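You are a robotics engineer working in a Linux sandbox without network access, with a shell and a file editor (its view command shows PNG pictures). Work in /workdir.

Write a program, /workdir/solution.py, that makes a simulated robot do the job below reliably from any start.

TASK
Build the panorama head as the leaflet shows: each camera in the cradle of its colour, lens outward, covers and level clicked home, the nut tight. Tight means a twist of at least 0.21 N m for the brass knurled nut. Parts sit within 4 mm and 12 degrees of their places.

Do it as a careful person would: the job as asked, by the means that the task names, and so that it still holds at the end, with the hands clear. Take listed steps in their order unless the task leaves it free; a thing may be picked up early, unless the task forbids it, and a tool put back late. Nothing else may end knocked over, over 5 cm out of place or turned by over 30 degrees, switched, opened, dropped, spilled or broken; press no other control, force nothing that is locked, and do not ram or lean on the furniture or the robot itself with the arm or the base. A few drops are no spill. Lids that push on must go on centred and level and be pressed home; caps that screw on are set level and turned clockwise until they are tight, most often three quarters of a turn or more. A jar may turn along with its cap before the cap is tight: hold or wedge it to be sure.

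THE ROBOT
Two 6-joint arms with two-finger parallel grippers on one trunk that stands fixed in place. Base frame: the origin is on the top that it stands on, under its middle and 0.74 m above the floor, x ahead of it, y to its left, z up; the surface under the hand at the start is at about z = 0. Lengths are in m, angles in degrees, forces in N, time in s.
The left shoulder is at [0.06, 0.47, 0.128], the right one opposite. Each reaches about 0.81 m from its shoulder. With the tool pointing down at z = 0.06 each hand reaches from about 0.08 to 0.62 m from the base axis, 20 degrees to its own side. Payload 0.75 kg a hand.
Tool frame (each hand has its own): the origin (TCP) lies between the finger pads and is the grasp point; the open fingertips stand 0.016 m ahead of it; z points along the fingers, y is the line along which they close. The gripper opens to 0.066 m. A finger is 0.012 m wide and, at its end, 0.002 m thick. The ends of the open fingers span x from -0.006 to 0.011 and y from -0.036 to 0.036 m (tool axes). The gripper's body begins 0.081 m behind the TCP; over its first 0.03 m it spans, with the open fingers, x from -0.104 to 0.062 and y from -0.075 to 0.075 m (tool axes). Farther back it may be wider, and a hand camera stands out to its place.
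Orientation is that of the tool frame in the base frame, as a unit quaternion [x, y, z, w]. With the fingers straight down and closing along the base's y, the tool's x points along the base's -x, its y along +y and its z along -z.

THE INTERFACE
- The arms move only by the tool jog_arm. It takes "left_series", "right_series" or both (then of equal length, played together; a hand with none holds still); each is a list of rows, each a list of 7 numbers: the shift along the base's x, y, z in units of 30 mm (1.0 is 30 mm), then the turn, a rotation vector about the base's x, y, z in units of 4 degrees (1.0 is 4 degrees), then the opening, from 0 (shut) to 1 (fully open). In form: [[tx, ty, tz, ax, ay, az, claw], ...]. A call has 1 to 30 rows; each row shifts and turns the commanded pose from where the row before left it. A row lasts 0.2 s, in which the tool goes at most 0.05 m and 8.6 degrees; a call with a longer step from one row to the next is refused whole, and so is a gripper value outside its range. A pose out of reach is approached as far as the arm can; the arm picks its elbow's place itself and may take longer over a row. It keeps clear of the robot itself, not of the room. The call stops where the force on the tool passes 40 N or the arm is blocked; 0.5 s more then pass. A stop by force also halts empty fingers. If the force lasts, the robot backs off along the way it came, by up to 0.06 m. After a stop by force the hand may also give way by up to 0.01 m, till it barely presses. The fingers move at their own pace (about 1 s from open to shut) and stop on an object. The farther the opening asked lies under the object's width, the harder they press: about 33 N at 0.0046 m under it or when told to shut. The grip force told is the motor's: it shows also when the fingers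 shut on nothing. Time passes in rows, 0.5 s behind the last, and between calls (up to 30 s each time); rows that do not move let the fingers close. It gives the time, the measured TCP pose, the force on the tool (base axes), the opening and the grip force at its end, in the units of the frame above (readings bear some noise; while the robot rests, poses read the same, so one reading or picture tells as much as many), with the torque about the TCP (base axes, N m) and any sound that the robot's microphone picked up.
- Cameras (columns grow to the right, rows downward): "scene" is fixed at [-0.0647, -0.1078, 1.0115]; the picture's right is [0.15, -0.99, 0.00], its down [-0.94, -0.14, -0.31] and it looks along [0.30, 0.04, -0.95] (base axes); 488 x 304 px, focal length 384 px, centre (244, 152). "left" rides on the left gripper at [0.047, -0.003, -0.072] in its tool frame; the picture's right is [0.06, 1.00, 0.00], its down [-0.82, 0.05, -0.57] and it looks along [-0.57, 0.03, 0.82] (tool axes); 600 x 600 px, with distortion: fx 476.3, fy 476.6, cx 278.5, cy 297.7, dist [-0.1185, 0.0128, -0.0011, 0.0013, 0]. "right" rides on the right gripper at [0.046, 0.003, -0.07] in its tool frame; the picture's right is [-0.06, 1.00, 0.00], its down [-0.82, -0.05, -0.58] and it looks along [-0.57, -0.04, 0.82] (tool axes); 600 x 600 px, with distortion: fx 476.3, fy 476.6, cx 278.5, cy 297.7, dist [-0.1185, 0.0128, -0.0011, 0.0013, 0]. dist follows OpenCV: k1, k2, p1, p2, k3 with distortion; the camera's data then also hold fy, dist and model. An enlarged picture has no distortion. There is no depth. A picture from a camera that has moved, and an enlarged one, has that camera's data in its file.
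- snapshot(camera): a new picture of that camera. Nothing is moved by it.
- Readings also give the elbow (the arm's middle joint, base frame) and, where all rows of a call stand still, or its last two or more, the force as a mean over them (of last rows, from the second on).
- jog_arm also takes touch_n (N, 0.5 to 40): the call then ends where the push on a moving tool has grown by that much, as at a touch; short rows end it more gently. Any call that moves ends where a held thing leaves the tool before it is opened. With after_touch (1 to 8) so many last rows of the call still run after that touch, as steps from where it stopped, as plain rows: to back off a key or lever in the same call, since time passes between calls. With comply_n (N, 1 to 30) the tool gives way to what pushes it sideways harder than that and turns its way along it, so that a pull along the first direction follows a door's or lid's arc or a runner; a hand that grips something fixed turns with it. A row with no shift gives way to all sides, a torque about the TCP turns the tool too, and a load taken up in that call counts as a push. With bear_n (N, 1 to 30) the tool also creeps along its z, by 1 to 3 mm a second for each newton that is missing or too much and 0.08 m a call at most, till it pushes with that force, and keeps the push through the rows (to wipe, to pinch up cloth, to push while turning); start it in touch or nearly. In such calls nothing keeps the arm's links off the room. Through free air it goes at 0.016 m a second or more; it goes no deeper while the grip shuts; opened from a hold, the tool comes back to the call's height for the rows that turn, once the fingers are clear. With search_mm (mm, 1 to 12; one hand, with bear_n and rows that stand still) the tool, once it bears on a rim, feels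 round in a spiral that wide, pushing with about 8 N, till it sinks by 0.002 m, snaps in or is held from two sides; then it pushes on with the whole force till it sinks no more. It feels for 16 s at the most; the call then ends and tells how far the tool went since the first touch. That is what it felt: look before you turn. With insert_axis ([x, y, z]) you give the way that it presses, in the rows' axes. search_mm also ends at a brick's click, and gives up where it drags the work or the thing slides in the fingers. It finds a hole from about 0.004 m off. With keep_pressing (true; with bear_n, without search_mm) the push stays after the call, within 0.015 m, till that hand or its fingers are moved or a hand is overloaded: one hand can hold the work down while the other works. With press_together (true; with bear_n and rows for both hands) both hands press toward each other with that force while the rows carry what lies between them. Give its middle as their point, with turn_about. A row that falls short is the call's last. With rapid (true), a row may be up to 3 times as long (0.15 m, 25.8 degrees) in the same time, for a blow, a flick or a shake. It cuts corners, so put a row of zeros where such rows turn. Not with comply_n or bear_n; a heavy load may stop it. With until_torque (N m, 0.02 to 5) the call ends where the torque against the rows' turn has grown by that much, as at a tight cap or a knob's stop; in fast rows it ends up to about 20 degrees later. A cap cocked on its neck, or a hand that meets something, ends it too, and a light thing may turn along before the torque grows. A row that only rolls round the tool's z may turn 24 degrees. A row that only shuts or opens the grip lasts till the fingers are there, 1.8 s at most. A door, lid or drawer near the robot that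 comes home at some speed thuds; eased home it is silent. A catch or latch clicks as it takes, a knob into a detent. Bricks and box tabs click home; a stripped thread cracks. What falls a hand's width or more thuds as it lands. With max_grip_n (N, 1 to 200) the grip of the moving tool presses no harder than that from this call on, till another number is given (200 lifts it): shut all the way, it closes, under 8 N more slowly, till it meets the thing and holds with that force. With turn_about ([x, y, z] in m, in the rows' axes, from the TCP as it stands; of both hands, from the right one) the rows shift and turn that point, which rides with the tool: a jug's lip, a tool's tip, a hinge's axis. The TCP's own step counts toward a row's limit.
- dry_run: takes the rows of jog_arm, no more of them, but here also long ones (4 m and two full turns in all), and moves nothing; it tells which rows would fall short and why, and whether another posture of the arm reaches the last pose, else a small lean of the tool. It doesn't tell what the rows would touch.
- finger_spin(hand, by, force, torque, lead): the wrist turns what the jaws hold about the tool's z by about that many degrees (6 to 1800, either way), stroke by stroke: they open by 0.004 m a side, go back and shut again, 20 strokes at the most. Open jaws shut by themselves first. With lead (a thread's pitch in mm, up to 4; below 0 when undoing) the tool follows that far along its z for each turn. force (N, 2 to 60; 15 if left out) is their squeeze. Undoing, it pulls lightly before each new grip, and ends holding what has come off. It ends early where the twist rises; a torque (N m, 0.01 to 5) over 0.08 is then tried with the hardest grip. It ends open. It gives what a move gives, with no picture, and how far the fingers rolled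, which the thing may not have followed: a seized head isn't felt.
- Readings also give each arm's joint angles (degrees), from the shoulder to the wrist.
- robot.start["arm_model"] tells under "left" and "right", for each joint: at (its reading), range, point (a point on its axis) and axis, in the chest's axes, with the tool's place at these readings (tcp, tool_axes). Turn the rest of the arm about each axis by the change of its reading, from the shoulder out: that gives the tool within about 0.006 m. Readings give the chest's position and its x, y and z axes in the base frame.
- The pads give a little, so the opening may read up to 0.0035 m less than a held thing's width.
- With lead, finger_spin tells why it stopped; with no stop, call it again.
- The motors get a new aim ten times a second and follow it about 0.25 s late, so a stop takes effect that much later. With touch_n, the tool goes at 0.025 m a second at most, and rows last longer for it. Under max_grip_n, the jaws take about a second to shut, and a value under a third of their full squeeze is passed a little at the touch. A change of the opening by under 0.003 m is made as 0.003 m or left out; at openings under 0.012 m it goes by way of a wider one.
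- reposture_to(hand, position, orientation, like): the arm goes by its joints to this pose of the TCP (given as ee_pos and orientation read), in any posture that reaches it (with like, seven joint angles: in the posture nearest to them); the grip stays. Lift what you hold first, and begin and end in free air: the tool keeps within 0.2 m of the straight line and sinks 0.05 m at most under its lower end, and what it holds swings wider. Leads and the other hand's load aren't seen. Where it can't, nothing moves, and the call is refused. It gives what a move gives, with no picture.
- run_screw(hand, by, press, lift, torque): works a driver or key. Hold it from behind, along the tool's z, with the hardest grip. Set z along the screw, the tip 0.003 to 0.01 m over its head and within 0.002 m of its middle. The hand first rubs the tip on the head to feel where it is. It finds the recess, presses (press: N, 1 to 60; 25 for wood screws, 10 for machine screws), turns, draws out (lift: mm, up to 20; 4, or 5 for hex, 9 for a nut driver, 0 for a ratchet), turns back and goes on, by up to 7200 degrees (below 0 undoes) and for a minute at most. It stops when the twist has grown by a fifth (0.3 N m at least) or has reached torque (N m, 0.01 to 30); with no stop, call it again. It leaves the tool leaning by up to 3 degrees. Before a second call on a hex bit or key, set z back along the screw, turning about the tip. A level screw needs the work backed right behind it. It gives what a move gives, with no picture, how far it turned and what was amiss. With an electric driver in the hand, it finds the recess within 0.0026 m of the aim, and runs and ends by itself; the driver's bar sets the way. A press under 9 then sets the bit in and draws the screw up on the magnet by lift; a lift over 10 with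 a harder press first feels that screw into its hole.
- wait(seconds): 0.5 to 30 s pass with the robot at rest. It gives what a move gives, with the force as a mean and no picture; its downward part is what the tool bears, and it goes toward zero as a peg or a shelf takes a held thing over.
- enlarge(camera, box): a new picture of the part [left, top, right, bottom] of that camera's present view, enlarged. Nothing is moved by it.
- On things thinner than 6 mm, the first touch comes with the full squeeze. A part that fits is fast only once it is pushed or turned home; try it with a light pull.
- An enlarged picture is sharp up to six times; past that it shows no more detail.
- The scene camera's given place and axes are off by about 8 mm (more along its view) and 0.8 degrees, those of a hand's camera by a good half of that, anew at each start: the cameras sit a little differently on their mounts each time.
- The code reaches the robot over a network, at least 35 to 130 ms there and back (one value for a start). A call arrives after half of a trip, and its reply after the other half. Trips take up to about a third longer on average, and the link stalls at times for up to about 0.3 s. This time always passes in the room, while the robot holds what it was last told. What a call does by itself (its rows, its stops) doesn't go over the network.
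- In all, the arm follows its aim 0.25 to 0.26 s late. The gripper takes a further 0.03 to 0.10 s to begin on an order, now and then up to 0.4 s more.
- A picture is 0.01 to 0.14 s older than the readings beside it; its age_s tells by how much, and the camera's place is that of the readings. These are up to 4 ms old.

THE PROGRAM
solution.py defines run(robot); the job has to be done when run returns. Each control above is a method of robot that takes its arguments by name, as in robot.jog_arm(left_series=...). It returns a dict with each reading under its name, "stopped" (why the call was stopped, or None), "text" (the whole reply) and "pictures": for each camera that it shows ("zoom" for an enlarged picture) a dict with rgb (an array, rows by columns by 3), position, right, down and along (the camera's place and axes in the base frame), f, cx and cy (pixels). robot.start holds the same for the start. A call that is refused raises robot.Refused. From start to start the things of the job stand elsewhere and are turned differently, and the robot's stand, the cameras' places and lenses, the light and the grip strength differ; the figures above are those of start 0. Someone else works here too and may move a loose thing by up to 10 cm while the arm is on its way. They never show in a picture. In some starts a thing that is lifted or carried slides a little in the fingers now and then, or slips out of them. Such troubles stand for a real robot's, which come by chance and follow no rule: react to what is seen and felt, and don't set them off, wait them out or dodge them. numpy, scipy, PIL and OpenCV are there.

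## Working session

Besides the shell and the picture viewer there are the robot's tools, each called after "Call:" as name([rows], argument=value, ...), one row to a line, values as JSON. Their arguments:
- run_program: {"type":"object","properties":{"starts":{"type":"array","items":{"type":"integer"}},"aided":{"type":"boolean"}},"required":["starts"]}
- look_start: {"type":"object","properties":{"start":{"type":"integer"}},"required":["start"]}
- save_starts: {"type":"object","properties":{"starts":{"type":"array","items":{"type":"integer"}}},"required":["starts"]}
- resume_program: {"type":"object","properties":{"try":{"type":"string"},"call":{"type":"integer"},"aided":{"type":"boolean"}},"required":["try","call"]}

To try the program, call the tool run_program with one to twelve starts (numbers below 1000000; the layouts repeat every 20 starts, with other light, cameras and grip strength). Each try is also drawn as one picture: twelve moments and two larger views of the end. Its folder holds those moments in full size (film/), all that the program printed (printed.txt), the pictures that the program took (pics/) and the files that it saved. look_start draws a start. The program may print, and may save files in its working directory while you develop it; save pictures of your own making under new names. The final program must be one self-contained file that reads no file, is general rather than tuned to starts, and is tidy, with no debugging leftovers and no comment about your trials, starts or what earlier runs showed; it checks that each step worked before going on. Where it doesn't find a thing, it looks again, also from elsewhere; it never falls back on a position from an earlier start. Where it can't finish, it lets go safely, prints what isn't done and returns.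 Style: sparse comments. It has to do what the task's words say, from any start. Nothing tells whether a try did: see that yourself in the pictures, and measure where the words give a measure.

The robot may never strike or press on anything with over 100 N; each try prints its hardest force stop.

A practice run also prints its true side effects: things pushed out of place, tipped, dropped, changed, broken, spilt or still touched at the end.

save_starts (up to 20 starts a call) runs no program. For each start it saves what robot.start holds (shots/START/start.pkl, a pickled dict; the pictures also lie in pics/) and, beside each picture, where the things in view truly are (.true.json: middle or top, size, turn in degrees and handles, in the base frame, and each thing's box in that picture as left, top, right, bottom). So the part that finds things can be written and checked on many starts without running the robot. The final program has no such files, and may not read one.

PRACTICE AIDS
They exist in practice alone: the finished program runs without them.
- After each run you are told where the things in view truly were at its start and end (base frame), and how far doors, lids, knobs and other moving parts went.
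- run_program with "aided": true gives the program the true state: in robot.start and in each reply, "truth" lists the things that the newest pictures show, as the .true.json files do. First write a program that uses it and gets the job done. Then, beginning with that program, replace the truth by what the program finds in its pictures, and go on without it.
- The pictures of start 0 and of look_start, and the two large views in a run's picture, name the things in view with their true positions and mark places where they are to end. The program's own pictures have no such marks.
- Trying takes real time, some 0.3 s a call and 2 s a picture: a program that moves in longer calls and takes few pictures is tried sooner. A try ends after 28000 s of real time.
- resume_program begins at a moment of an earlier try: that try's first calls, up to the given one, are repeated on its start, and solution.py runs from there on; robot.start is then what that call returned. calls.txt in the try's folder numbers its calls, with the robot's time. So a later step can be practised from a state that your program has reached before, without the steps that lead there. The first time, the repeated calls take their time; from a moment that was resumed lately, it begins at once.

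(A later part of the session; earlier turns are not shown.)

View /workdir/pics/a.png

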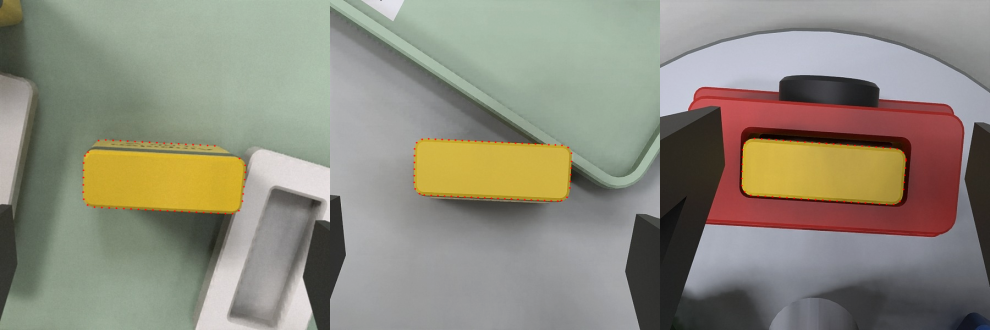

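```bash
cd /workdir; ls dev; wc -l dev/[a-k]_*.py; cat dev/build.sh dev/x_common.py
```

```text
_a.py
a_geom.py
an1.py
an2.py
b_mesh.py
build.sh
c1.py
c_shapes.py
d_fit.py
dbg.py
ds.py
e1.py
e2.py
e_arm.py
ed.py
f_scene.py
g_find.py
h1.py
h2.py
h3.py
h_plan.py
headP.pkl
headP2.pkl
headfits.pkl
i_bench.py
j_job.py
k1.py
k2.py
k3.py
kin0.py
last.sh
lib.py
m1.py
m2.py
m3.py
mont.py
off.py
old_job.py
p1.py
p2.py
p3.py
p4.py
p5.py
p6.py
q1.py
q10.py
q11.py
q2.py
q3.py
q4.py
q5.py
q6.py
q7.py
q8.py
q9.py
r1.py
see.py
see2.py
shapefit.py
t1.py
t10.py
t2.py
t3.py
t4.py
t5.py
t6.py
t7.py
t8.py
t9.py
v1.py
v2.py
x_common.py
xlib.py
xlib2.py
   143 dev/a_geom.py
    68 dev/b_mesh.py
    79 dev/c_shapes.py
   232 dev/d_fit.py
   322 dev/e_arm.py
   277 dev/f_scene.py
   372 dev/g_find.py
   190 dev/h_plan.py
   182 dev/i_bench.py
   482 dev/j_job.py
  2347 total
#!/bin/sh
# build.sh [extra files]: concatenates the modules (+ experiment) into solution.py
cd /workdir/dev; cat [a-k]_*.py "$@" > ../solution.py; python -c "import ast;ast.parse(open('/workdir/solution.py').read())" && wc -l ../solution.py


import pickle, time, os, sys, traceback
np.set_printoptions(precision=1, suppress=True, linewidth=200)
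LOG, CALLS, CTX, POINTS = [], [], {}, {}
def keep(view, **k):
    LOG.append(dict(jpg=cv2.imencode('.jpg', np.clip(view.rgb[..., ::-1], 0, 255).astype(np.uint8), [1, 93])[1], f=view.f, c=view.c, at=view.at, q=view.q, tool=view.tool, opening=view.opening, arm=view.arm.name, call=ncall(), **k))
def ncall(): return len(CALLS) + CTX.get('first', 0)
def dump(**k):
    pickle.dump(dict(log=LOG, calls=CALLS, first=CTX.get('first', 0), **k), open('log.pkl', 'wb'))
class Recorder:
    def __init__(self, robot): self._r = robot; self.start = robot.start; self.Refused = robot.Refused; self.truth = robot.start.get('truth')
    def __getattr__(self, name):
        def call(**k):
            try: r = getattr(self._r, name)(**k)
            except self.Refused as e: CALLS.append((name, k, dict(refused=str(e)))); raise
            self.truth = r.get('truth') or self.truth; CTX['time'] = r.get('time', CTX.get('time', 0))
            CALLS.append((name, k, {a: b for a, b in r.items() if a not in ('pictures',)}))
            h = [l for l in r.get('text', '').split('\n') if 'heard' in l]
            if h or r.get('stopped'): note('  ~', *h, r.get('stopped'))
            return r
        return call
def said(arm):
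    return [l for l in arm.text.split('\n') if not l.startswith(('left', 'right', 'chest', 'time', 'stops so'))]
def fmt(x):
    if isinstance(x, np.ndarray) and x.shape == (6,): return str(x / [MM, MM, MM, DEG, DEG, DEG])
    if isinstance(x, float): return '%.1f' % (x / MM) + 'mm' if abs(x) < 0.11 else '%.2f' % x
    return str(x)
def note(what, *a, quiet=False, views=None, checkpoint=False, trouble=None):
    if quiet or 'job' not in CTX or 'notes' not in CTX: return
    job = CTX['job']
    if checkpoint and job.scene.head is not None: save_point(job)
    if a and isinstance(a[0], Thing):
        thing, T, fit, view = a; T0 = thing.T
        if not isinstance(fit, Fit): T, T0, fit = T0, T, Fit(None, None, None, fit, 0)
        keep(view, what=what, kind=thing.kind.name, T=T, T0=T0, found=fit.found, scene=[(t.kind.name, T0 if t is thing else t.T) for t in job.scene.standing() + [t for t in job.scene.things if t.parent is view.arm]])
        s = '#%d %s found %.2f/%d %s' % (len(LOG) - 1, thing.kind.name, fit.found, fit.points, fmt(gap(T0, T)))
    else: s = ' '.join(map(fmt, a))
    for v in views or []:
        if not hasattr(v, 'kept'): keep(v); v.kept = len(LOG) - 1
    if views: s += ' #%d..%d' % (views[0].kept, views[-1].kept)
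    if trouble is not None: s += repr(trouble) + ('' if isinstance(trouble, Setback) else traceback.format_exc())
    if what == 'STEP': s += ' t=%d cpu=%d' % (CTX.get('time', 0), time.process_time())
    print('%4d %s %s' % (ncall(), what, s), file=CTX['notes'], flush=True)
def save_point(job):
    sc = job.scene; owner = lambda t: None if t.parent is None else 'head' if t.parent is sc.head else job.arms.index(t.parent)
    POINTS[ncall()] = pickle.dumps(dict(
        arms=[(a.model.values, a.aim, a.bias, a.claw) for a in job.arms], head=sc.head.T, leaflet=sc.leaflet, unsure=job.unsure,
        trays=[(TRAY_KINDS.index(t.kind), t.local) for t in sc.trays], things=[(t.kind.name, t.local, owner(t)) for t in sc.things],
        steps=[None if s.thing is None else sc.things.index(s.thing) for s in job.steps[1:]]))
    pickle.dump(dict(POINTS, start=CTX['start']), open('points.pkl', 'wb'))
def small_start(start):
    s = {k: v for k, v in start.items() if k != 'pictures'}
    s['pictures'] = {k: dict(v, rgb=v['rgb'][::2, ::2].copy()) for k, v in start['pictures'].items()}
    return s
def restore(robot, run, call):
    P = pickle.load(open('/workdir/runs/%s/points.pkl' % run, 'rb')); d = pickle.loads(P[call]); now = robot.start
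    robot.start = CTX['start'] = P['start']; CTX['first'] = call; job = CTX['job'] = Job(robot); sc = job.scene
    for a, (a.model.values, a.aim, a.bias, a.claw) in zip(job.arms, d['arms']): a.take(now)
    sc.head = job.steps[0].thing = Thing(HEAD_KIND, d['head']); sc.leaflet = d['leaflet']; sc.trays = [Thing(TRAY_KINDS[k], T) for k, T in d['trays']]
    sc.things = [Thing(KINDS[n], T, None if o is None else sc.head if o == 'head' else job.arms[o]) for n, T, o in d['things']]; job.unsure = d['unsure']
    for s, k in zip(job.steps[1:], d['steps']): s.thing = None if k is None else sc.things[k]
    return job
def hook(job): pass
RESUME = None
def run(robot):
    robot = Recorder(robot); CTX['notes'] = open('notes.txt', 'w')
    global print
    import builtins; print = lambda *a, **k: builtins.print(*a, **k) if 'file' in k or not str(a[0]).startswith('Setback') else None
    if RESUME: job = restore(robot, *RESUME)
    else: job = CTX['job'] = Job(robot); CTX['start'] = small_start(robot.start)
    hook(job)
    try:
        job.work(); job.leave()
        undone = [step.name for step in job.steps if step.thing is None] + ["tightening the nut"] * (not job.tight)
        print("Not done: " + ", ".join(undone) if undone else "The panorama head is built."); note('END', *undone)
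    finally: dump(values=[a.model.values for a in job.arms])
```

```bash
cd /workdir/dev; cat j_job.py
```

```text
# --------------------------------------------------------------------- job

GRIP = 18.0
TIP = np.array([3.6, 0, 15.8]) * MM
HOME = 2.5 * MM
THREAD_START, THREAD_LENGTH, THREAD_PITCH = 97 * MM, 7 * MM, 1.25 * MM
STROKE = 155 * DEG


def plumb(arm, point):
    """The least turn away from the upright that lets the arm's tool reach down along it to a point."""
    axis = np.cross(unit((point - arm.shoulder) * [1, 1, 0]), EZ)
    turns = [rot(axis * lean) for lean in np.arange(0, 30, 0.5) * DEG]
    return next((R for R in turns if arm.model.joints(pose(point, R @ pointing(0)))[2] > 30 * DEG), turns[-1])


@dataclass
class Step:
    """A part, its seat on an earlier one, and how far above that seat it first meets its guide."""
    name: str
    kind: Kind
    base: "Step" = None
    seat: np.ndarray = None
    entry: float = 0.0
    clicks: bool = False
    thing: Thing = None
    clicked: bool = False
    tries: int = 0

    @property
    def screws(self):
        return self.kind.name == "nut"

    @property
    def upright(self):
        return (2 if self.screws else 17) * DEG

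    @property
    def goal(self):
        return self.base.thing.T @ self.seat

    def goal_for(self, arm):
        """The goal; the nut, which is turned by the wrist, leans as the hand has to."""
        goal = self.goal
        return pose(goal[:3, 3], plumb(arm, goal[:3, 3] + [0, 0, 30 * MM]) @ goal[:3, :3]) if self.screws else goal

    def holds(self, thing):
        T = inv(self.goal) @ thing.T
        turn = tilt_of(T) if self.kind.round else min(norm(rotvec(T[:3, :3] @ R)) for R in self.kind.symmetry)
        return norm(T[:3, 3]) < 3 * MM and turn < 7 * DEG


def leaflet_steps():
    head = Step("the head", HEAD_KIND)
    cameras = [Step(f"the {colour} camera", KINDS[colour + " camera"], head, CRADLES[colour], 13 * MM) for colour in COLOURS]
    top = DECK + 58 * MM
    clamp = Step("the clamp", KINDS["clamp"], head, pose([0, 0, top]), POST_TOP - top)
    return [head, Step("the spacer tube", KINDS["tube"], head, pose([0, 0, DECK]), POST_TOP - DECK),
            Step("the level", KINDS["level"], head, SOCKET, 7 * MM, clicks=True), *cameras,
            *[Step(step.name + "'s cell", KINDS["cell"], step, pose([0, 0, 19 * MM]), 25 * MM) for step in cameras],
            *[Step(step.name + "'s cover", KINDS["cover"], step, pose([0, 0, 44 * MM]), 10 * MM, True) for step in cameras],
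            clamp, Step("the nut", KINDS["nut"], clamp, pose([0, 0, THREAD_START - top]), POST_TOP - THREAD_START)]


def measure_held(scene, view, thing, wide):
    """Finds how a thing lies in the fingers, where it may have slid or swung; tells whether it did."""
    doubt = spread(np.array([2.5, 1, 2.5]) * MM, np.array([3, 6, 4]) * DEG, view.tool[:3, :3])
    options = [scene.fit(view, thing, doubt, wide)]
    if options[0][1].found < 0.75:
        for swing, slide in itertools.product((-30, -15, 0, 15, 30), (-5, 0, 6)):
            start = shifted(view.tool @ pose(PAD, ry(swing * DEG)) @ pose(-PAD) @ thing.local, [0, 0, -slide * MM])
            options.append(scene.fit(view, thing, 9 * doubt, 4 * MM, start))
    T, fit = max(options, key=lambda option: option[1].found + 0.08 * (option is options[0]))
    note("in hand", thing, T, fit, view)
    if fit.found > 0.5:
        thing.put(T, view.arm)
    return fit.found > 0.5


def measure_seat(bench, view, step, wide):
    """Finds the head anew, and the part on it that the step builds on."""
    scene, head, base = bench.scene, bench.scene.head, step.base.thing
    T, fit = scene.fit(view, head, spread(np.array([1.5, 1.5, 0.7]) * MM, np.array([0.15, 0.15, 0.6]) * DEG), wide)
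    note("head", head, T, fit, view)
    if fit.found < 0.5:
        bench.unsure.append(head.middle)
        raise Setback("the head is not where it was")
    head.put(T)
    if base is not head:
        T, fit = scene.fit(view, base, spread(np.array([0.8, 0.8, 0.2]) * MM, np.array([0.3, 0.3, 1.2]) * DEG), 2.5 * MM)
        note("base", base, T, fit, view)
        if fit.found > 0.5:
            base.put(T, head)


def stroke_start(arm, step):
    """The tool's axes at the start of a stroke on the nut."""
    T = step.goal_for(arm) @ pose([0, 0, 22 * MM], pointing(0))
    return T[:3, :3] @ rz(-STROKE - arm.model.joints(T)[5])


def release(arm):
    arm.grip(arm.opening + 9 * MM)
    arm.way_out = None
    arm.follow(arm.q + np.outer(eased(6), arm.at_height(arm.q, PAD, apply(arm.T, PAD)[2] + 22 * MM) - arm.q))


class Fitting:
    """Brings a held thing home into its seat."""

    def __init__(self, bench, thing, step):
        self.bench, self.scene, self.arm, self.thing, self.step = bench, bench.scene, thing.parent, thing, step
        if step.screws:
            goal = step.goal if thing.local[2, 2] < -math.cos(6 * DEG) else None
        else:
            goal = plan_landing(self.scene, thing, step.goal, step.entry, step.upright)[1]
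        if goal is None:
            raise Setback("it cannot be fitted as it is held")
        self.turn = inv(step.goal) @ goal

    @property
    def goal(self):
        return self.step.goal @ self.turn

    @property
    def height(self):
        return self.thing.T[2, 3] - self.goal[2, 3]

    @property
    def foot(self):
        return self.thing.local[:3, 3]

    def tool(self, height):
        R = stroke_start(self.arm, self.step) if self.step.screws else self.goal[:3, :3] @ self.thing.local[:3, :3].T
        return pose(self.goal[:3, 3] + height * EZ - R @ self.foot, R)

    def over_entry(self, q, height):
        return self.arm.at_height(q, self.foot, self.goal[2, 3] + self.step.entry + height)

    def poised(self):
        q = self.arm.model.joints(self.tool(self.step.entry))
        if not q[2] > 22 * DEG:
            raise Setback("its seat is out of reach as it is held")
        return self.over_entry(q, 9 * MM)

    def measure(self, wide):
        """One picture of the held thing and of what it goes into."""
        view = self.arm.look(np.vstack([self.thing.corners(), self.goal[:3, 3] + 0.05 * np.vstack([UP[:2], -UP[:2]])]))
        if not measure_held(self.scene, view, self.thing, wide):
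            raise Setback("it is not seen in the fingers")
        measure_seat(self.bench, view, self.step, wide)

    def enter(self):
        """Aims from just above, and then sinks by the shoulder alone, which keeps the aim."""
        arm, thing = self.arm, self.thing
        self.bench.travel(arm, raised(arm, self.poised(), thing.corners(thing.local), CRUISE))
        self.measure(5 * MM)
        arm.follow(arm.q + np.outer(eased(10), self.poised() - arm.q))
        self.measure(2.5 * MM)
        worst = arm.settle(self.tool(self.step.entry), self.foot, 0.5 * MM, ahead=True, tries=8)
        note("aimed", worst, self.height, gap(self.goal, thing.T))
        arm.clicked, arm.way_out = False, self.tool(self.step.entry + 6 * MM)
        arm.follow([self.over_entry(arm.q, h * MM) for h in (5, 2.5, 1, -1, -3, -5)], fine=True, touching=True, rest=2)
        note("entered", self.height, gap(self.goal, thing.T), arm.force)

    def lower(self):
        """Feels the way down, pushing harder and wiggling where it sticks."""
        arm, thing = self.arm, self.thing
        for push in (7, 8, 14, 20):
            before = np.inf
            while HOME < self.height < before - 1.5 * MM:
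                before = self.height
                arm.line(self.tool(max(before - 9 * MM, -1 * MM)), 0.005, touching=True, rest=2)
            note("down", self.height, gap(self.goal, thing.T), arm.force)
            arm.bear(-push * EZ, self.foot)
            measure_held(self.scene, arm.look(thing.corners(), margin=50), thing, 4 * MM)
            note("borne", push, self.height, gap(self.goal, thing.T), arm.force, arm.clicked)
            if self.height < HOME:
                return
            if tilt_of(thing.T) > 8 * DEG or (push > 7 and self.height > self.step.entry - 2 * MM):
                break
            arm.wiggle()
        raise Setback("it does not go in")

    def click(self, point):
        for force in (12, 16, 20, 24, 28):
            if self.arm.clicked or self.arm.force[2] > 33:
                break
            self.arm.bear(-force * EZ, point)
            note("pushed", force, self.arm.force, self.arm.clicked, apply(self.arm.T, point)[2])
        self.arm.bear(-2 * EZ, point)

    def press(self):
        """Presses the released thing home with the shut fingertips."""
        arm, R = self.arm, self.arm.T[:3, :3]
        above = pose(self.thing.middle + self.thing.kind.mesh.centre + [0, 0, 8 * MM] - R @ TIP, R)
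        arm.line(above)
        arm.grip(0)
        arm.settle(above, TIP, 1.5 * MM, 2 * MM, 3 * DEG)
        arm.line(shifted(above, [0, 0, -9 * MM]), 0.004, touching=True)
        self.click(TIP)
        arm.line(shifted(above, [0, 0, 10 * MM]))
        arm.grip(50 * MM)

    def engage(self):
        """Turns the nut onto the thread under a light push, and tries it with a light pull."""
        arm = self.arm
        for _ in range(3):
            for _ in range(5):
                arm.bear(-5 * EZ, self.foot)
                arm.roll(0.4 * STROKE)
                note("engaging", self.height, gap(self.goal, self.thing.T)[:3] / MM, arm.force, arm.twist * 10)
            before = self.height
            arm.bear(7 * EZ, self.foot)
            note("pulled", self.height, arm.force)
            if self.height < min(before + 1.5 * MM, 2.5 * MM):
                return
            arm.bear(-2 * EZ, self.foot)
            arm.roll(-STROKE - arm.q[5])
        raise Setback("it does not take the thread")

    def run(self):
        arm, thing, step = self.arm, self.thing, self.step
        self.enter()
        if step.screws:
            self.engage()
        else:
            self.lower()
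        if step.clicks:
            self.click(self.foot)
        else:
            arm.bear(-1 * EZ, self.foot)
        thing.put(self.goal)
        release(arm)
        if step.clicks and not arm.clicked:
            self.press()
        step.clicked = arm.clicked
        view, placed = arm.look(thing.corners(), margin=60), thing.T
        found = self.scene.untwin([view], thing, spread(np.array([1, 1, 2]) * MM, 2 * DEG), 4 * MM, 0.25)
        note("after", thing, placed, found, view)
        if found < 0.55 or not step.holds(thing):
            self.bench.lose(thing)
            raise Setback("it is not seen in its seat")
        if step.clicks and not step.clicked:
            raise Setback("it did not click")
        thing.put(placed, self.scene.head)
        step.thing = thing


class Job(Bench):
    def __init__(self, robot):
        super().__init__(robot)
        self.steps = leaflet_steps()
        self.shunned, self.misfits, self.tight = [], 0, False

    def prepare(self):
        for arm in self.arms:
            arm.reposture(arm.q)
        views = self.calibrate()
        self.steps[0].thing = self.scene.head
        views += self.survey(np.ones(len(TABLE)), 12)
        self.take_stock(views, 0.6, True)

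    def inspect(self, arm, thing):
        """Looks closely at a loose thing; tells whether it lies much as was thought."""
        view, before = arm.look(thing.corners(), margin=60), thing.T
        found = self.scene.untwin([view], thing, spread(np.array([5, 5, 1.5]) * MM, np.array([3, 3, 8]) * DEG), 5 * MM, 0.12)
        note("inspect", thing, before, found, view)
        if found < 0.55:
            self.scene.mirages.append((thing.kind, thing.middle))
            self.lose(thing)
            raise Setback("it is no longer where it was")
        change = gap(before, thing.T)
        return norm(change[:3]) < 6 * MM and norm(change[3:]) < 12 * DEG

    def pick(self, thing, leg):
        """Takes a thing up, unless it turns out to need another plan."""
        arm = leg.arm
        _, tool, opening = leg.pick.choice(leg.grasp)
        hold, width = inv(thing.T) @ tool, thing.kind.widths[leg.grasp]
        arm.claw = opening / OPENING
        self.shunned.append((arm, tool))
        self.travel(arm, arm.solve(leg.pick.course(tool)[2]))
        if not self.inspect(arm, thing):
            self.shunned.pop()
            return
        tool = thing.T @ hold
        arm.way_out = tool @ pose([0, 0, -30 * MM])
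        for back, within in ((18 * MM, 1.5 * MM), (0, 1.0 * MM)):
            goal = tool @ pose([0, 0, -back])
            arm.line(shifted(goal, [0, 0, 1.5 * MM]), 0.008, touching=not back)
            note("approach", gap(goal, arm.T), arm.force)
            worst = arm.settle(goal, PAD, within, 3 * MM if back else 1 * MM, 2 * DEG, 2 if back else 4)
        note("settled", worst, gap(tool, arm.T), arm.force)
        if worst > 3.5:
            self.unsure.append(thing.middle)
            raise Setback("the fingers met something")
        arm.grip(0, GRIP)
        note("grip", arm.opening, width)
        if abs(arm.opening - width + 1.5 * MM) > 3.5 * MM:
            arm.grip(opening)
            self.unsure.append(thing.middle)
            raise Setback("the fingers did not close on it")
        lift = 18 * MM
        if norm((thing.middle - self.scene.head.middle)[:2]) < 0.01:
            lift = max(lift, POST_TOP + 8 * MM - thing.T[2, 3])
        thing.put(thing.T, arm)
        thing.local[1, 3] -= apply(thing.local @ hold, PAD)[1]
        self.misfits, arm.way_out = 0, None
        arm.line(shifted(arm.T, [0, 0, lift]), 0.008)

    def set_down(self, thing, stop=None):
        arm = thing.parent
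        goal = None if stop is None else plan_landing(self.scene, thing, stop, 5 * MM, 35 * DEG)[1]
        goal = plan_stop(self.scene, thing) if goal is None else goal
        if goal is None:
            raise Setback("there is nowhere to put it down")
        self.travel(arm, arm.solve(shifted(goal, [0, 0, 25 * MM]) @ inv(thing.local)))
        seen = measure_held(self.scene, arm.look(thing.corners(), margin=50), thing, 5 * MM)
        tool = goal @ inv(thing.local)
        arm.line(shifted(tool, [0, 0, 5 * MM]), 0.006)
        arm.settle(shifted(tool, [0, 0, 4 * MM]), thing.local[:3, 3], 2 * MM, 2 * MM)
        arm.line(shifted(tool, [0, 0, -1.5 * MM]), 0.003, touching=True)
        note("set down", gap(goal, thing.T), arm.force)
        thing.put(shifted(goal, (thing.T - goal)[:3, 3] * [1, 1, 0]))
        release(arm)
        if not seen:
            self.unsure.append(thing.middle)

    def fetch(self, step):
        """Takes up the handiest part for a step, and sets it down again if it needs another grasp."""
        options = []
        for thing in self.scene.things:
            if thing.kind is step.kind and thing.parent is None:
                if step.holds(thing) and step.clicks == step.clicked:
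                    thing.put(thing.T, self.scene.head)
                    step.thing = thing
                    return
                in_the_way = norm((thing.middle - self.scene.head.middle)[:2]) < 0.09
                for local in [thing.local] + [thing.twin(OVER)] * (thing.kind.name == "tube" and tilt_of(thing.T) > 45 * DEG):
                    thing.local = local
                    leg = plan_carry(self.scene, thing, step, self.shunned)
                    options.append((leg.cost - 20 * in_the_way, leg, thing, local))
        cost, leg, thing, local = min(options, key=lambda option: option[0], default=(np.inf, None, None, None))
        if not np.isfinite(cost):
            self.unsure += [option[2].middle for option in options]
            raise Setback("no way to take it was found" if options else "it was not found")
        thing.local = local
        note("PLAN", step.name, leg.arm.name, leg.cost, leg.stopover is not None, math.degrees(math.acos(-leg.pick.choice(leg.grasp)[1][2, 2])), thing.kind.widths[leg.grasp])
        self.pick(thing, leg)
        if thing.parent and leg.stopover is not None:
            self.set_down(thing, leg.stopover)

    def advance(self, step):
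        """Does the next thing that a step needs."""
        if step.thing is not None:
            return self.tighten(step)
        if step.base is None:
            return self.prepare()
        if not any(map(self.held, self.arms)):
            self.fetch(step)
        for thing in filter(None, map(self.held, self.arms)):
            self.misfits += 1
            if self.misfits > 3:
                self.set_down(thing)
            else:
                Fitting(self, thing, step).run()

    def tighten(self, step):
        """Runs the nut down in strokes of the wrist until it takes a firm twist."""
        nut, pad = step.thing, PAD * EZ
        arm = min(self.arms, key=lambda arm: tilt_of(step.goal_for(arm)) + 0.1 * norm(arm.T[:3, 3] - nut.middle))
        R, left = stroke_start(arm, step), THREAD_LENGTH + nut.T[2, 3] - step.goal[2, 3]

        def grasp(above=0.0):
            return pose(step.goal[:3, 3] + (left - THREAD_LENGTH + 11 * MM + above) * EZ - R @ pad, R)

        def measure():
            """How far the nut stands above its seat."""
            view = arm.look(np.vstack([nut.corners(), step.base.thing.corners()]))
            nut.put(shifted(step.goal, (left - THREAD_LENGTH) * EZ), self.scene.head)
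            measure_seat(self, view, step, 3 * MM)
            nut.put(shifted(step.goal, (left - THREAD_LENGTH) * EZ), self.scene.head)
            T, fit = self.scene.fit(view, nut, spread(np.array([0.4, 0.4, 1.5]) * MM, 2 * DEG), 3 * MM)
            note("nut", nut, T, fit, view)
            if fit.found < 0.45:
                self.lose(nut)
                step.thing = None
                raise Setback("it is not seen on the thread")
            return float(np.clip(left + T[2, 3] - nut.T[2, 3], 0, THREAD_LENGTH))

        arm.claw = 44 * MM / OPENING
        self.travel(arm, arm.model.joints(grasp(22 * MM)))
        left = measure()
        arm.line(grasp(1.5 * MM), 0.008)
        for _ in range(14):
            worst = arm.settle(grasp(), pad, 1 * MM, 1.2 * MM, 1.5 * DEG, 4)
            arm.grip(0, GRIP)
            note("regrip", worst, gap(grasp(), arm.T), arm.opening, left)
            if abs(arm.opening - 28.5 * MM) > 3.5 * MM:
                raise Setback("the fingers did not close on it")
            arm.roll(10 * DEG)
            idle = peak = min(arm.twist, 0.1)
            arm.roll(STROKE - arm.q[5], (20 if left > 2 * MM else 10) * DEG, until_torque=0.15)
            note("stroke", arm.q[5] / DEG, idle * 10, arm.twist * 10, arm.force, arm.slack / DEG)
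            if arm.stopped or arm.twist > idle + 0.1:
                arm.grip(0, 200)
                for _ in range(12):
                    peak = max(peak, arm.twist)
                    if peak > idle + 0.33 or arm.q[5] > STROKE + 5 * DEG:
                        break
                    arm.roll(4 * DEG)
                    note("firm", arm.q[5] / DEG, arm.twist * 10)
            left = max(0.0, left - THREAD_PITCH * (arm.q[5] + STROKE) / (2 * math.pi))
            arm.grip(44 * MM)
            if peak > idle + 0.26:
                break
            arm.roll(-STROKE - arm.q[5])
            left = (left + measure()) / 2
        release(arm)
        if measure() > 1.5 * MM or peak <= idle + 0.26:
            raise Setback("it is not tight")
        self.tight = True

    def recover(self):
        """Notes what has left the fingers, and draws the hands out into free air."""
        for arm in self.arms:
            arm.jog([STILL] * 6)
            thing = self.held(arm)
            if thing and arm.opening < 5 * MM:
                thing.put(thing.T)
                self.lose(thing)
            elif not thing and arm.claw == 0:
                arm.grip(arm.opening + 10 * MM)
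            way_out, arm.way_out = arm.way_out, None
            if way_out is not None:
                arm.line(way_out, 0.008, touching=True)

    def work(self):
        """Goes through the leaflet, trying a step again after a setback."""
        upset = False
        while not self.tight:
            step = next((step for step in self.steps if step.thing is None), self.steps[-1])
            step.tries += 1
            if step.tries > (12 if step.base else 5):
                return
            note("STEP", step.name, step.tries, checkpoint=not upset)
            try:
                if upset:
                    self.recover()
                upset = False
                if step.base and (self.unsure or step.kind in self.missing()):
                    self.search(step)
                self.advance(step)
            except (Setback, ValueError, self.robot.Refused) as trouble:
                print(f"Setback with {step.name}: {trouble}")
                note("TROUBLE", trouble=trouble)
                upset = True

    def leave(self):
        """Puts down whatever is still held and parks the hands."""
        for _ in range(3):
            try:
                if not self.tight:
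                    self.recover()
                for thing in filter(None, map(self.held, self.arms)):
                    self.set_down(thing)
                for arm in sorted(self.arms, key=lambda arm: abs(arm.T[1, 3])):
                    self.park(arm)
                return
            except (Setback, ValueError, self.robot.Refused) as trouble:
                print(f"Setback in leaving: {trouble}")


def run(robot):
    job = Job(robot)
    job.work()
    job.leave()
    undone = [step.name for step in job.steps if step.thing is None] + ["tightening the nut"] * (not job.tight)
    print("Not done: " + ", ".join(undone) if undone else "The panorama head is built.")
```

```bash
cd /workdir/dev; sed -n 60,322p e_arm.py
```

```text
        turns = np.vstack([axes, axes[1:5] * self.weights(q)[:, None], np.zeros((3, 3)), [EX, EY],
                           np.zeros((3, 3)), T[:3, :3].T])
        centres = np.vstack([points, points[1:5], [self.shoulder] * 5, [T[:3, 3]] * 6])
        shifts = np.cross(turns, point - centres)
        shifts[10:13], shifts[15:18] = np.eye(3), T[:3, :3].T
        return np.hstack([shifts, turns]).T


class Arm:
    """Moves one arm in true coordinates, making up for the sag and friction of its joints."""

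    GIVE = np.array([0.165, 0.165, 0.12, 0.45, 0.4, 3.3]) * DEG
    JERK = np.array([0.15, 0.2, 0.2, 0.11, 0.13, 0.2]) * DEG

    def __init__(self, robot, name):
        self.robot, self.name = robot, name
        self.side = 1 if name == "left" else -1
        start = robot.start
        self.shoulder = np.array(start["arm_model"][name]["point"][1]) + start["chest position"]
        self.take(start)
        self.lens = start["pictures"][name]
        self.model = Calibration(self.shoulder, inv(self.read) @ View(self.lens).at)
        self.gains = white_balance(self.lens["rgb"])
        self.aim, self.bias, self.claw = self.read, np.zeros(6), 1.0
        self.clicked, self.way_out = False, None

    def take(self, reply):
        self.stopped = reply.get("stopped")
        self.read = pose(reply[self.name + "_ee_pos"], from_quat(reply[self.name + "_orientation"]))
        self.q = inverse(self.shoulder, self.read)
        if np.isnan(self.q).any():
            self.q = np.radians(np.delete(reply[self.name + "_joint angles"], 2))
            self.q[[0, 3, 5]] *= -self.side
        self.opening = reply[self.name + "_opening"]
        self.force = np.array(reply.get(self.name + "_mean force", reply[self.name + "_ft_force"]))
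        self.moment = np.array(reply[self.name + "_moment"])
        self.text = reply.get("text", "")
        self.twist = abs(self.moment @ self.read[:3, 2])

    @property
    def T(self):
        return self.model.tool(self.q)

    def solve(self, T):
        q = self.model.joints(T)
        return q if ((q > JOINT_LOW - 3 * DEG) & (q < JOINT_HIGH + 3 * DEG)).all() else None

    def jacobian(self, q, point):
        T, points, axes = forward(self.shoulder, q + self.model.bend(q))
        return np.hstack([np.cross(axes, apply(T, point) - points), axes]).T

    def friction(self, q):
        """The middle and the half width of the band in which a joint's command leads it at rest."""
        load = np.r_[0, self.model.weights(q), 0]
        return (self.bias - self.GIVE * load,
                np.array([0.19, 0.55 + 0.065 * abs(load[1]), 0.5, 0.2, 0.24, 0.22]) * DEG)

    @property
    def slack(self):
        return np.nan_to_num(wrap(inverse(self.shoulder, self.aim) - self.q) - self.friction(self.q)[0])

    def reposture(self, q):
        """Goes there by the joints, which also makes the commanded pose known."""
        T = forward(self.shoulder, q + self.friction(q)[0] - self.bias)[0]
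        like = np.insert(np.degrees(q) * [-self.side, 1, 1, -self.side, 1, -self.side], 2, 0)
        self.take(self.robot.reposture_to(hand=self.name, position=T[:3, 3].tolist(), orientation=to_quat(T),
                                          like=like.tolist()))
        self.aim, self.bias = self.read if self.stopped else T, np.zeros(6)

    def jog(self, steps, **options):
        """Sends steps of the commanded pose. A stop that was not asked for is a setback."""
        for first in range(0, len(steps), 30):
            some = steps[first:first + 30]
            rows = [[*map(float, step[:3] / 0.03), *map(float, step[3:] / (4 * DEG)), self.claw] for step in some]
            self.take(self.robot.jog_arm(**{self.name + "_series": rows}, **options))
            self.clicked |= "snap" in self.text
            for step in some:
                self.aim = nudged(self.aim, step)
            if self.stopped:
                self.aim, self.bias = self.read, np.zeros(6)
                if "until_torque" in options and "torque" in self.stopped:
                    return
                raise Setback(f"the {self.name} arm was stopped: {self.stopped}")

    def command(self, aims, rest=0):
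        aim, steps = self.aim, []
        for q in aims:
            step = gap(aim, forward(self.shoulder, q)[0])
            parts = int(max(norm(step[:3]) / 0.048, norm(step[3:]) / (8.4 * DEG))) + 1
            steps += [step / parts] * parts
            aim = nudged(aim, step)
        self.jog(steps + [STILL] * rest)

    def follow(self, path, fine=False, touching=False, rest=0):
        """Goes through joint angles, a row for each. Fine moves add to the lead that a joint has."""
        q, slack, aims = self.q, self.slack, []
        for goal in path:
            middle, band = self.friction(goal)
            way = np.sign(goal - q)
            wanted = way * (np.maximum(0.75 * band, way * slack) if fine else band)
            slack = slack + (wanted - slack) * np.minimum(np.abs(goal - q) / (0.02 * DEG), 1)
            q = goal
            aims.append(q + middle + slack)
        self.command(aims, rest)
        if not touching:
            miss = self.slack - slack
            self.bias = self.bias + miss - np.clip(miss, -0.6 * DEG, 0.6 * DEG)

    def path_to(self, goal, pace=0.012):
        start = self.T
        step = gap(start, goal)
        rows = int(max(norm(step[:3]) / pace, norm(step[3:]) / (pace * 300 * DEG)) * 1.4) + 1
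        path = np.array([self.model.joints(nudged(start, step * t)) for t in eased(rows)])
        if not (path[:, 2] > 20 * DEG).all() or np.abs(path[:, 4:] / [122, 173]).max() > DEG:
            raise Setback("a pose is out of reach")
        return path

    def line(self, goal, pace=0.012, **options):
        self.follow(self.path_to(goal, pace), **options)

    def at_height(self, q, point, z):
        """The joint angles with the shoulder alone turned so that a point of the tool is at that height."""
        q = q.copy()
        for _ in range(3):
            q[1] += (z - apply(self.model.tool(q), point)[2]) / min(self.jacobian(q, point)[2, 1], -0.1)
        return q

    def settle(self, goal, point, within=0.8 * MM, height=1.0 * MM, angle=1.2 * DEG, tries=7, ahead=False):
        """Small moves of few joints bring a point of the tool to its goal; with ahead, the shoulder is left to do."""
        target = apply(goal, point)
        scale = 1 / np.array([within, within, height, angle, angle, angle])
        joints = [0, 2, 3, 4, 5] if ahead else range(6)
        for attempt in range(tries + 1):
            q = self.at_height(self.q, point, target[2]) if ahead else self.q
            T = self.model.tool(q)
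            error = np.r_[target - apply(T, point), gap(T, goal)[3:]] * scale
            worst = max(norm(error[:2]), abs(error[2]), norm(error[3:]))
            if worst < 1 or attempt == tries:
                break
            J = self.jacobian(q, point) * scale[:, None]
            if ahead:
                J = J - np.outer(J[:, 1], J[2] / J[2, 1])
            best = (np.inf, None)
            for count in range(1, len(joints) + 1):
                for used in map(list, itertools.combinations(joints, count)):
                    part = J[:, used]
                    move = np.linalg.solve(part.T @ part + np.eye(count) / (3 * DEG) ** 2, part.T @ error)
                    left = norm(error - part @ move) ** 2 + norm(part * self.JERK[used]) ** 2
                    if left < best[0]:
                        best = (left, np.eye(6)[:, used] @ move)
            self.follow([self.q + 0.8 * best[1]], fine=True, rest=1)
        return worst

    def bear(self, force, point, rows=3):
        """Commands the joints so that a point of the tool, held where it is, pushes with that force."""
        middle, band = self.friction(self.q)
        torque = self.jacobian(self.q, point)[:3].T @ force
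        wanted = self.GIVE * torque + band * np.clip(torque / [2, 2, 2, 0.5, 0.5, 0.5], -1, 1)
        self.command(np.linspace(self.slack, wanted, rows + 1)[1:] + self.q + middle, rest=2)

    def roll(self, angle, pace=22 * DEG, **options):
        """Turns the hand about its own axis, clockwise as seen from behind."""
        rows = int(abs(angle) / pace) + 1
        self.jog([np.r_[0, 0, 0, self.aim[:3, 2] * angle / rows]] * rows + [STILL] * 2, **options)

    def wiggle(self):
        t = np.linspace(0, 4 * math.pi, 21)
        radius = 5 * MM * np.sin(t / 4)
        loop = np.c_[radius * np.cos(t), radius * np.sin(t), np.zeros((len(t), 3)), 4 * DEG * np.sin(1.5 * t)]
        self.jog(list(np.diff(loop, axis=0)))

    def grip(self, width, force=None):
        self.claw = float(np.clip(width / OPENING, 0, 1))
        self.jog([STILL] * 2, **({} if force is None else {"max_grip_n": force}))

    def pixels(self, points):
        """Where points show in the camera's plain picture, lens distortion included."""
        X = apply(inv(self.T @ self.model.mount), points)
        xy = np.clip(X[:, :2] / np.maximum(X[:, 2:], 1e-3), -0.9, 0.9)
        r2 = (xy ** 2).sum(1, keepdims=True)
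        k = self.lens.get("dist", (0, 0))
        return xy * (1 + k[0] * r2 + k[1] * r2 ** 2) * self.lens["f"] + [self.lens["cx"], self.lens["cy"]]

    def look(self, points=None, margin=25, least=150):
        """An undistorted picture, enlarged round the points; its pose is the calibrated one."""
        box = WHOLE
        if points is not None:
            uv = self.pixels(points)
            low, high = np.clip(uv.min(0) - margin, 0, 600), np.clip(uv.max(0) + margin, 0, 600)
            size = min(600, max(least, *(high - low)))
            corner = np.clip((low + high - size) / 2, 0, 600 - size)
            box = (*corner, *(corner + size))
        reply = self.robot.enlarge(camera=self.name, box=[int(round(v)) for v in box])
        view = View(reply["pictures"]["zoom"], self.gains)
        q = inverse(self.shoulder, view.at @ inv(self.model.drawn_mount))
        if not np.isnan(q).any():
            self.q = q
        view.arm, view.q, view.tool, view.opening = self, self.q, self.T, self.opening
        view.at = view.tool @ self.model.mount
        return view


def viewpoint(target, distance, R, offset=0.3):
    """The tool pose, turned as R, from which the camera has the target clear of the fingers."""
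    ray = unit([-offset, 0, 1])
    return pose(target - R @ (np.array([0.0465, 0, -0.071]) + ray * distance), R)


def turned_by(R):
    out = np.zeros((6, 6))
    out[:3, :3] = out[3:, 3:] = R[:3, :3]
    return out


def spread(shift, turn, axes=np.eye(3)):
    """A pose's covariance from standard deviations, one or three for each of shift and turn."""
    return turned_by(axes) @ np.diag(np.r_[np.ones(3) * shift, np.ones(3) * turn] ** 2) @ turned_by(axes).T


class Survey:
    """Fits the head's place and both arms' calibrations to sightings of the head."""

    def __init__(self, arms, head):
        self.arms, self.head, self.sightings = arms, head, []
        self.size = len(Calibration.SPREAD)
        self.prior = np.r_[[0.05, 0.05, 20 * DEG], Calibration.SPREAD, Calibration.SPREAD] ** -2
        self.covariance = np.diag(1 / self.prior)
        for arm in arms:
            arm.model.values = np.zeros(self.size)

    def expect(self, arm, q):
        """The head's pose in the camera's frame, and its slopes by all unknowns."""
        camera = arm.model.tool(q) @ arm.model.mount
        J = np.zeros((6, len(self.prior)))
        J[[0, 1, 5], [0, 1, 2]] = 1
        first = 3 + self.arms.index(arm) * self.size
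        J[:, first:first + self.size] = -arm.model.slopes(q, self.head[:3, 3])
        return inv(camera) @ self.head, turned_by(camera).T @ J

    def surprise(self, arm, q, fit):
        """How unlikely a sighting is, as a squared number of standard deviations."""
        T, J = self.expect(arm, q)
        miss, doubt = gap(T, fit.T), J @ self.covariance @ J.T + spread(0.6 * MM, 0.2 * DEG)
        return float(miss @ np.linalg.solve(np.eye(6) + fit.information @ doubt, fit.information) @ miss)

    def add(self, arm, q, fit):
        self.sightings.append((arm, q, fit))
        noise = spread(0.2 * MM, 0.06 * DEG)
        for _ in range(3):
            values = np.r_[0, 0, 0, self.arms[0].model.values, self.arms[1].model.values]
            H, pull = np.diag(self.prior), -self.prior * values
            for owner, angles, seen in self.sightings:
                T, J = self.expect(owner, angles)
                soften = np.linalg.inv(np.eye(6) + seen.information @ noise)
                W, miss = soften @ seen.information, gap(T, seen.T)
                trust = 1.0 if len(self.sightings) < 4 or seen is fit else 1 / (1 + miss @ W @ miss / 40)
                H += trust * J.T @ W @ J
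                pull += trust * J.T @ (W @ miss + soften @ seen.pull)
            self.covariance = np.linalg.inv(H)
            step = self.covariance @ pull
            self.head = nudged(self.head, np.r_[step[:2], 0, 0, 0, step[2]])
            for k, owner in enumerate(self.arms):
                owner.model.values = owner.model.values + step[3 + k * self.size:3 + (k + 1) * self.size]
```

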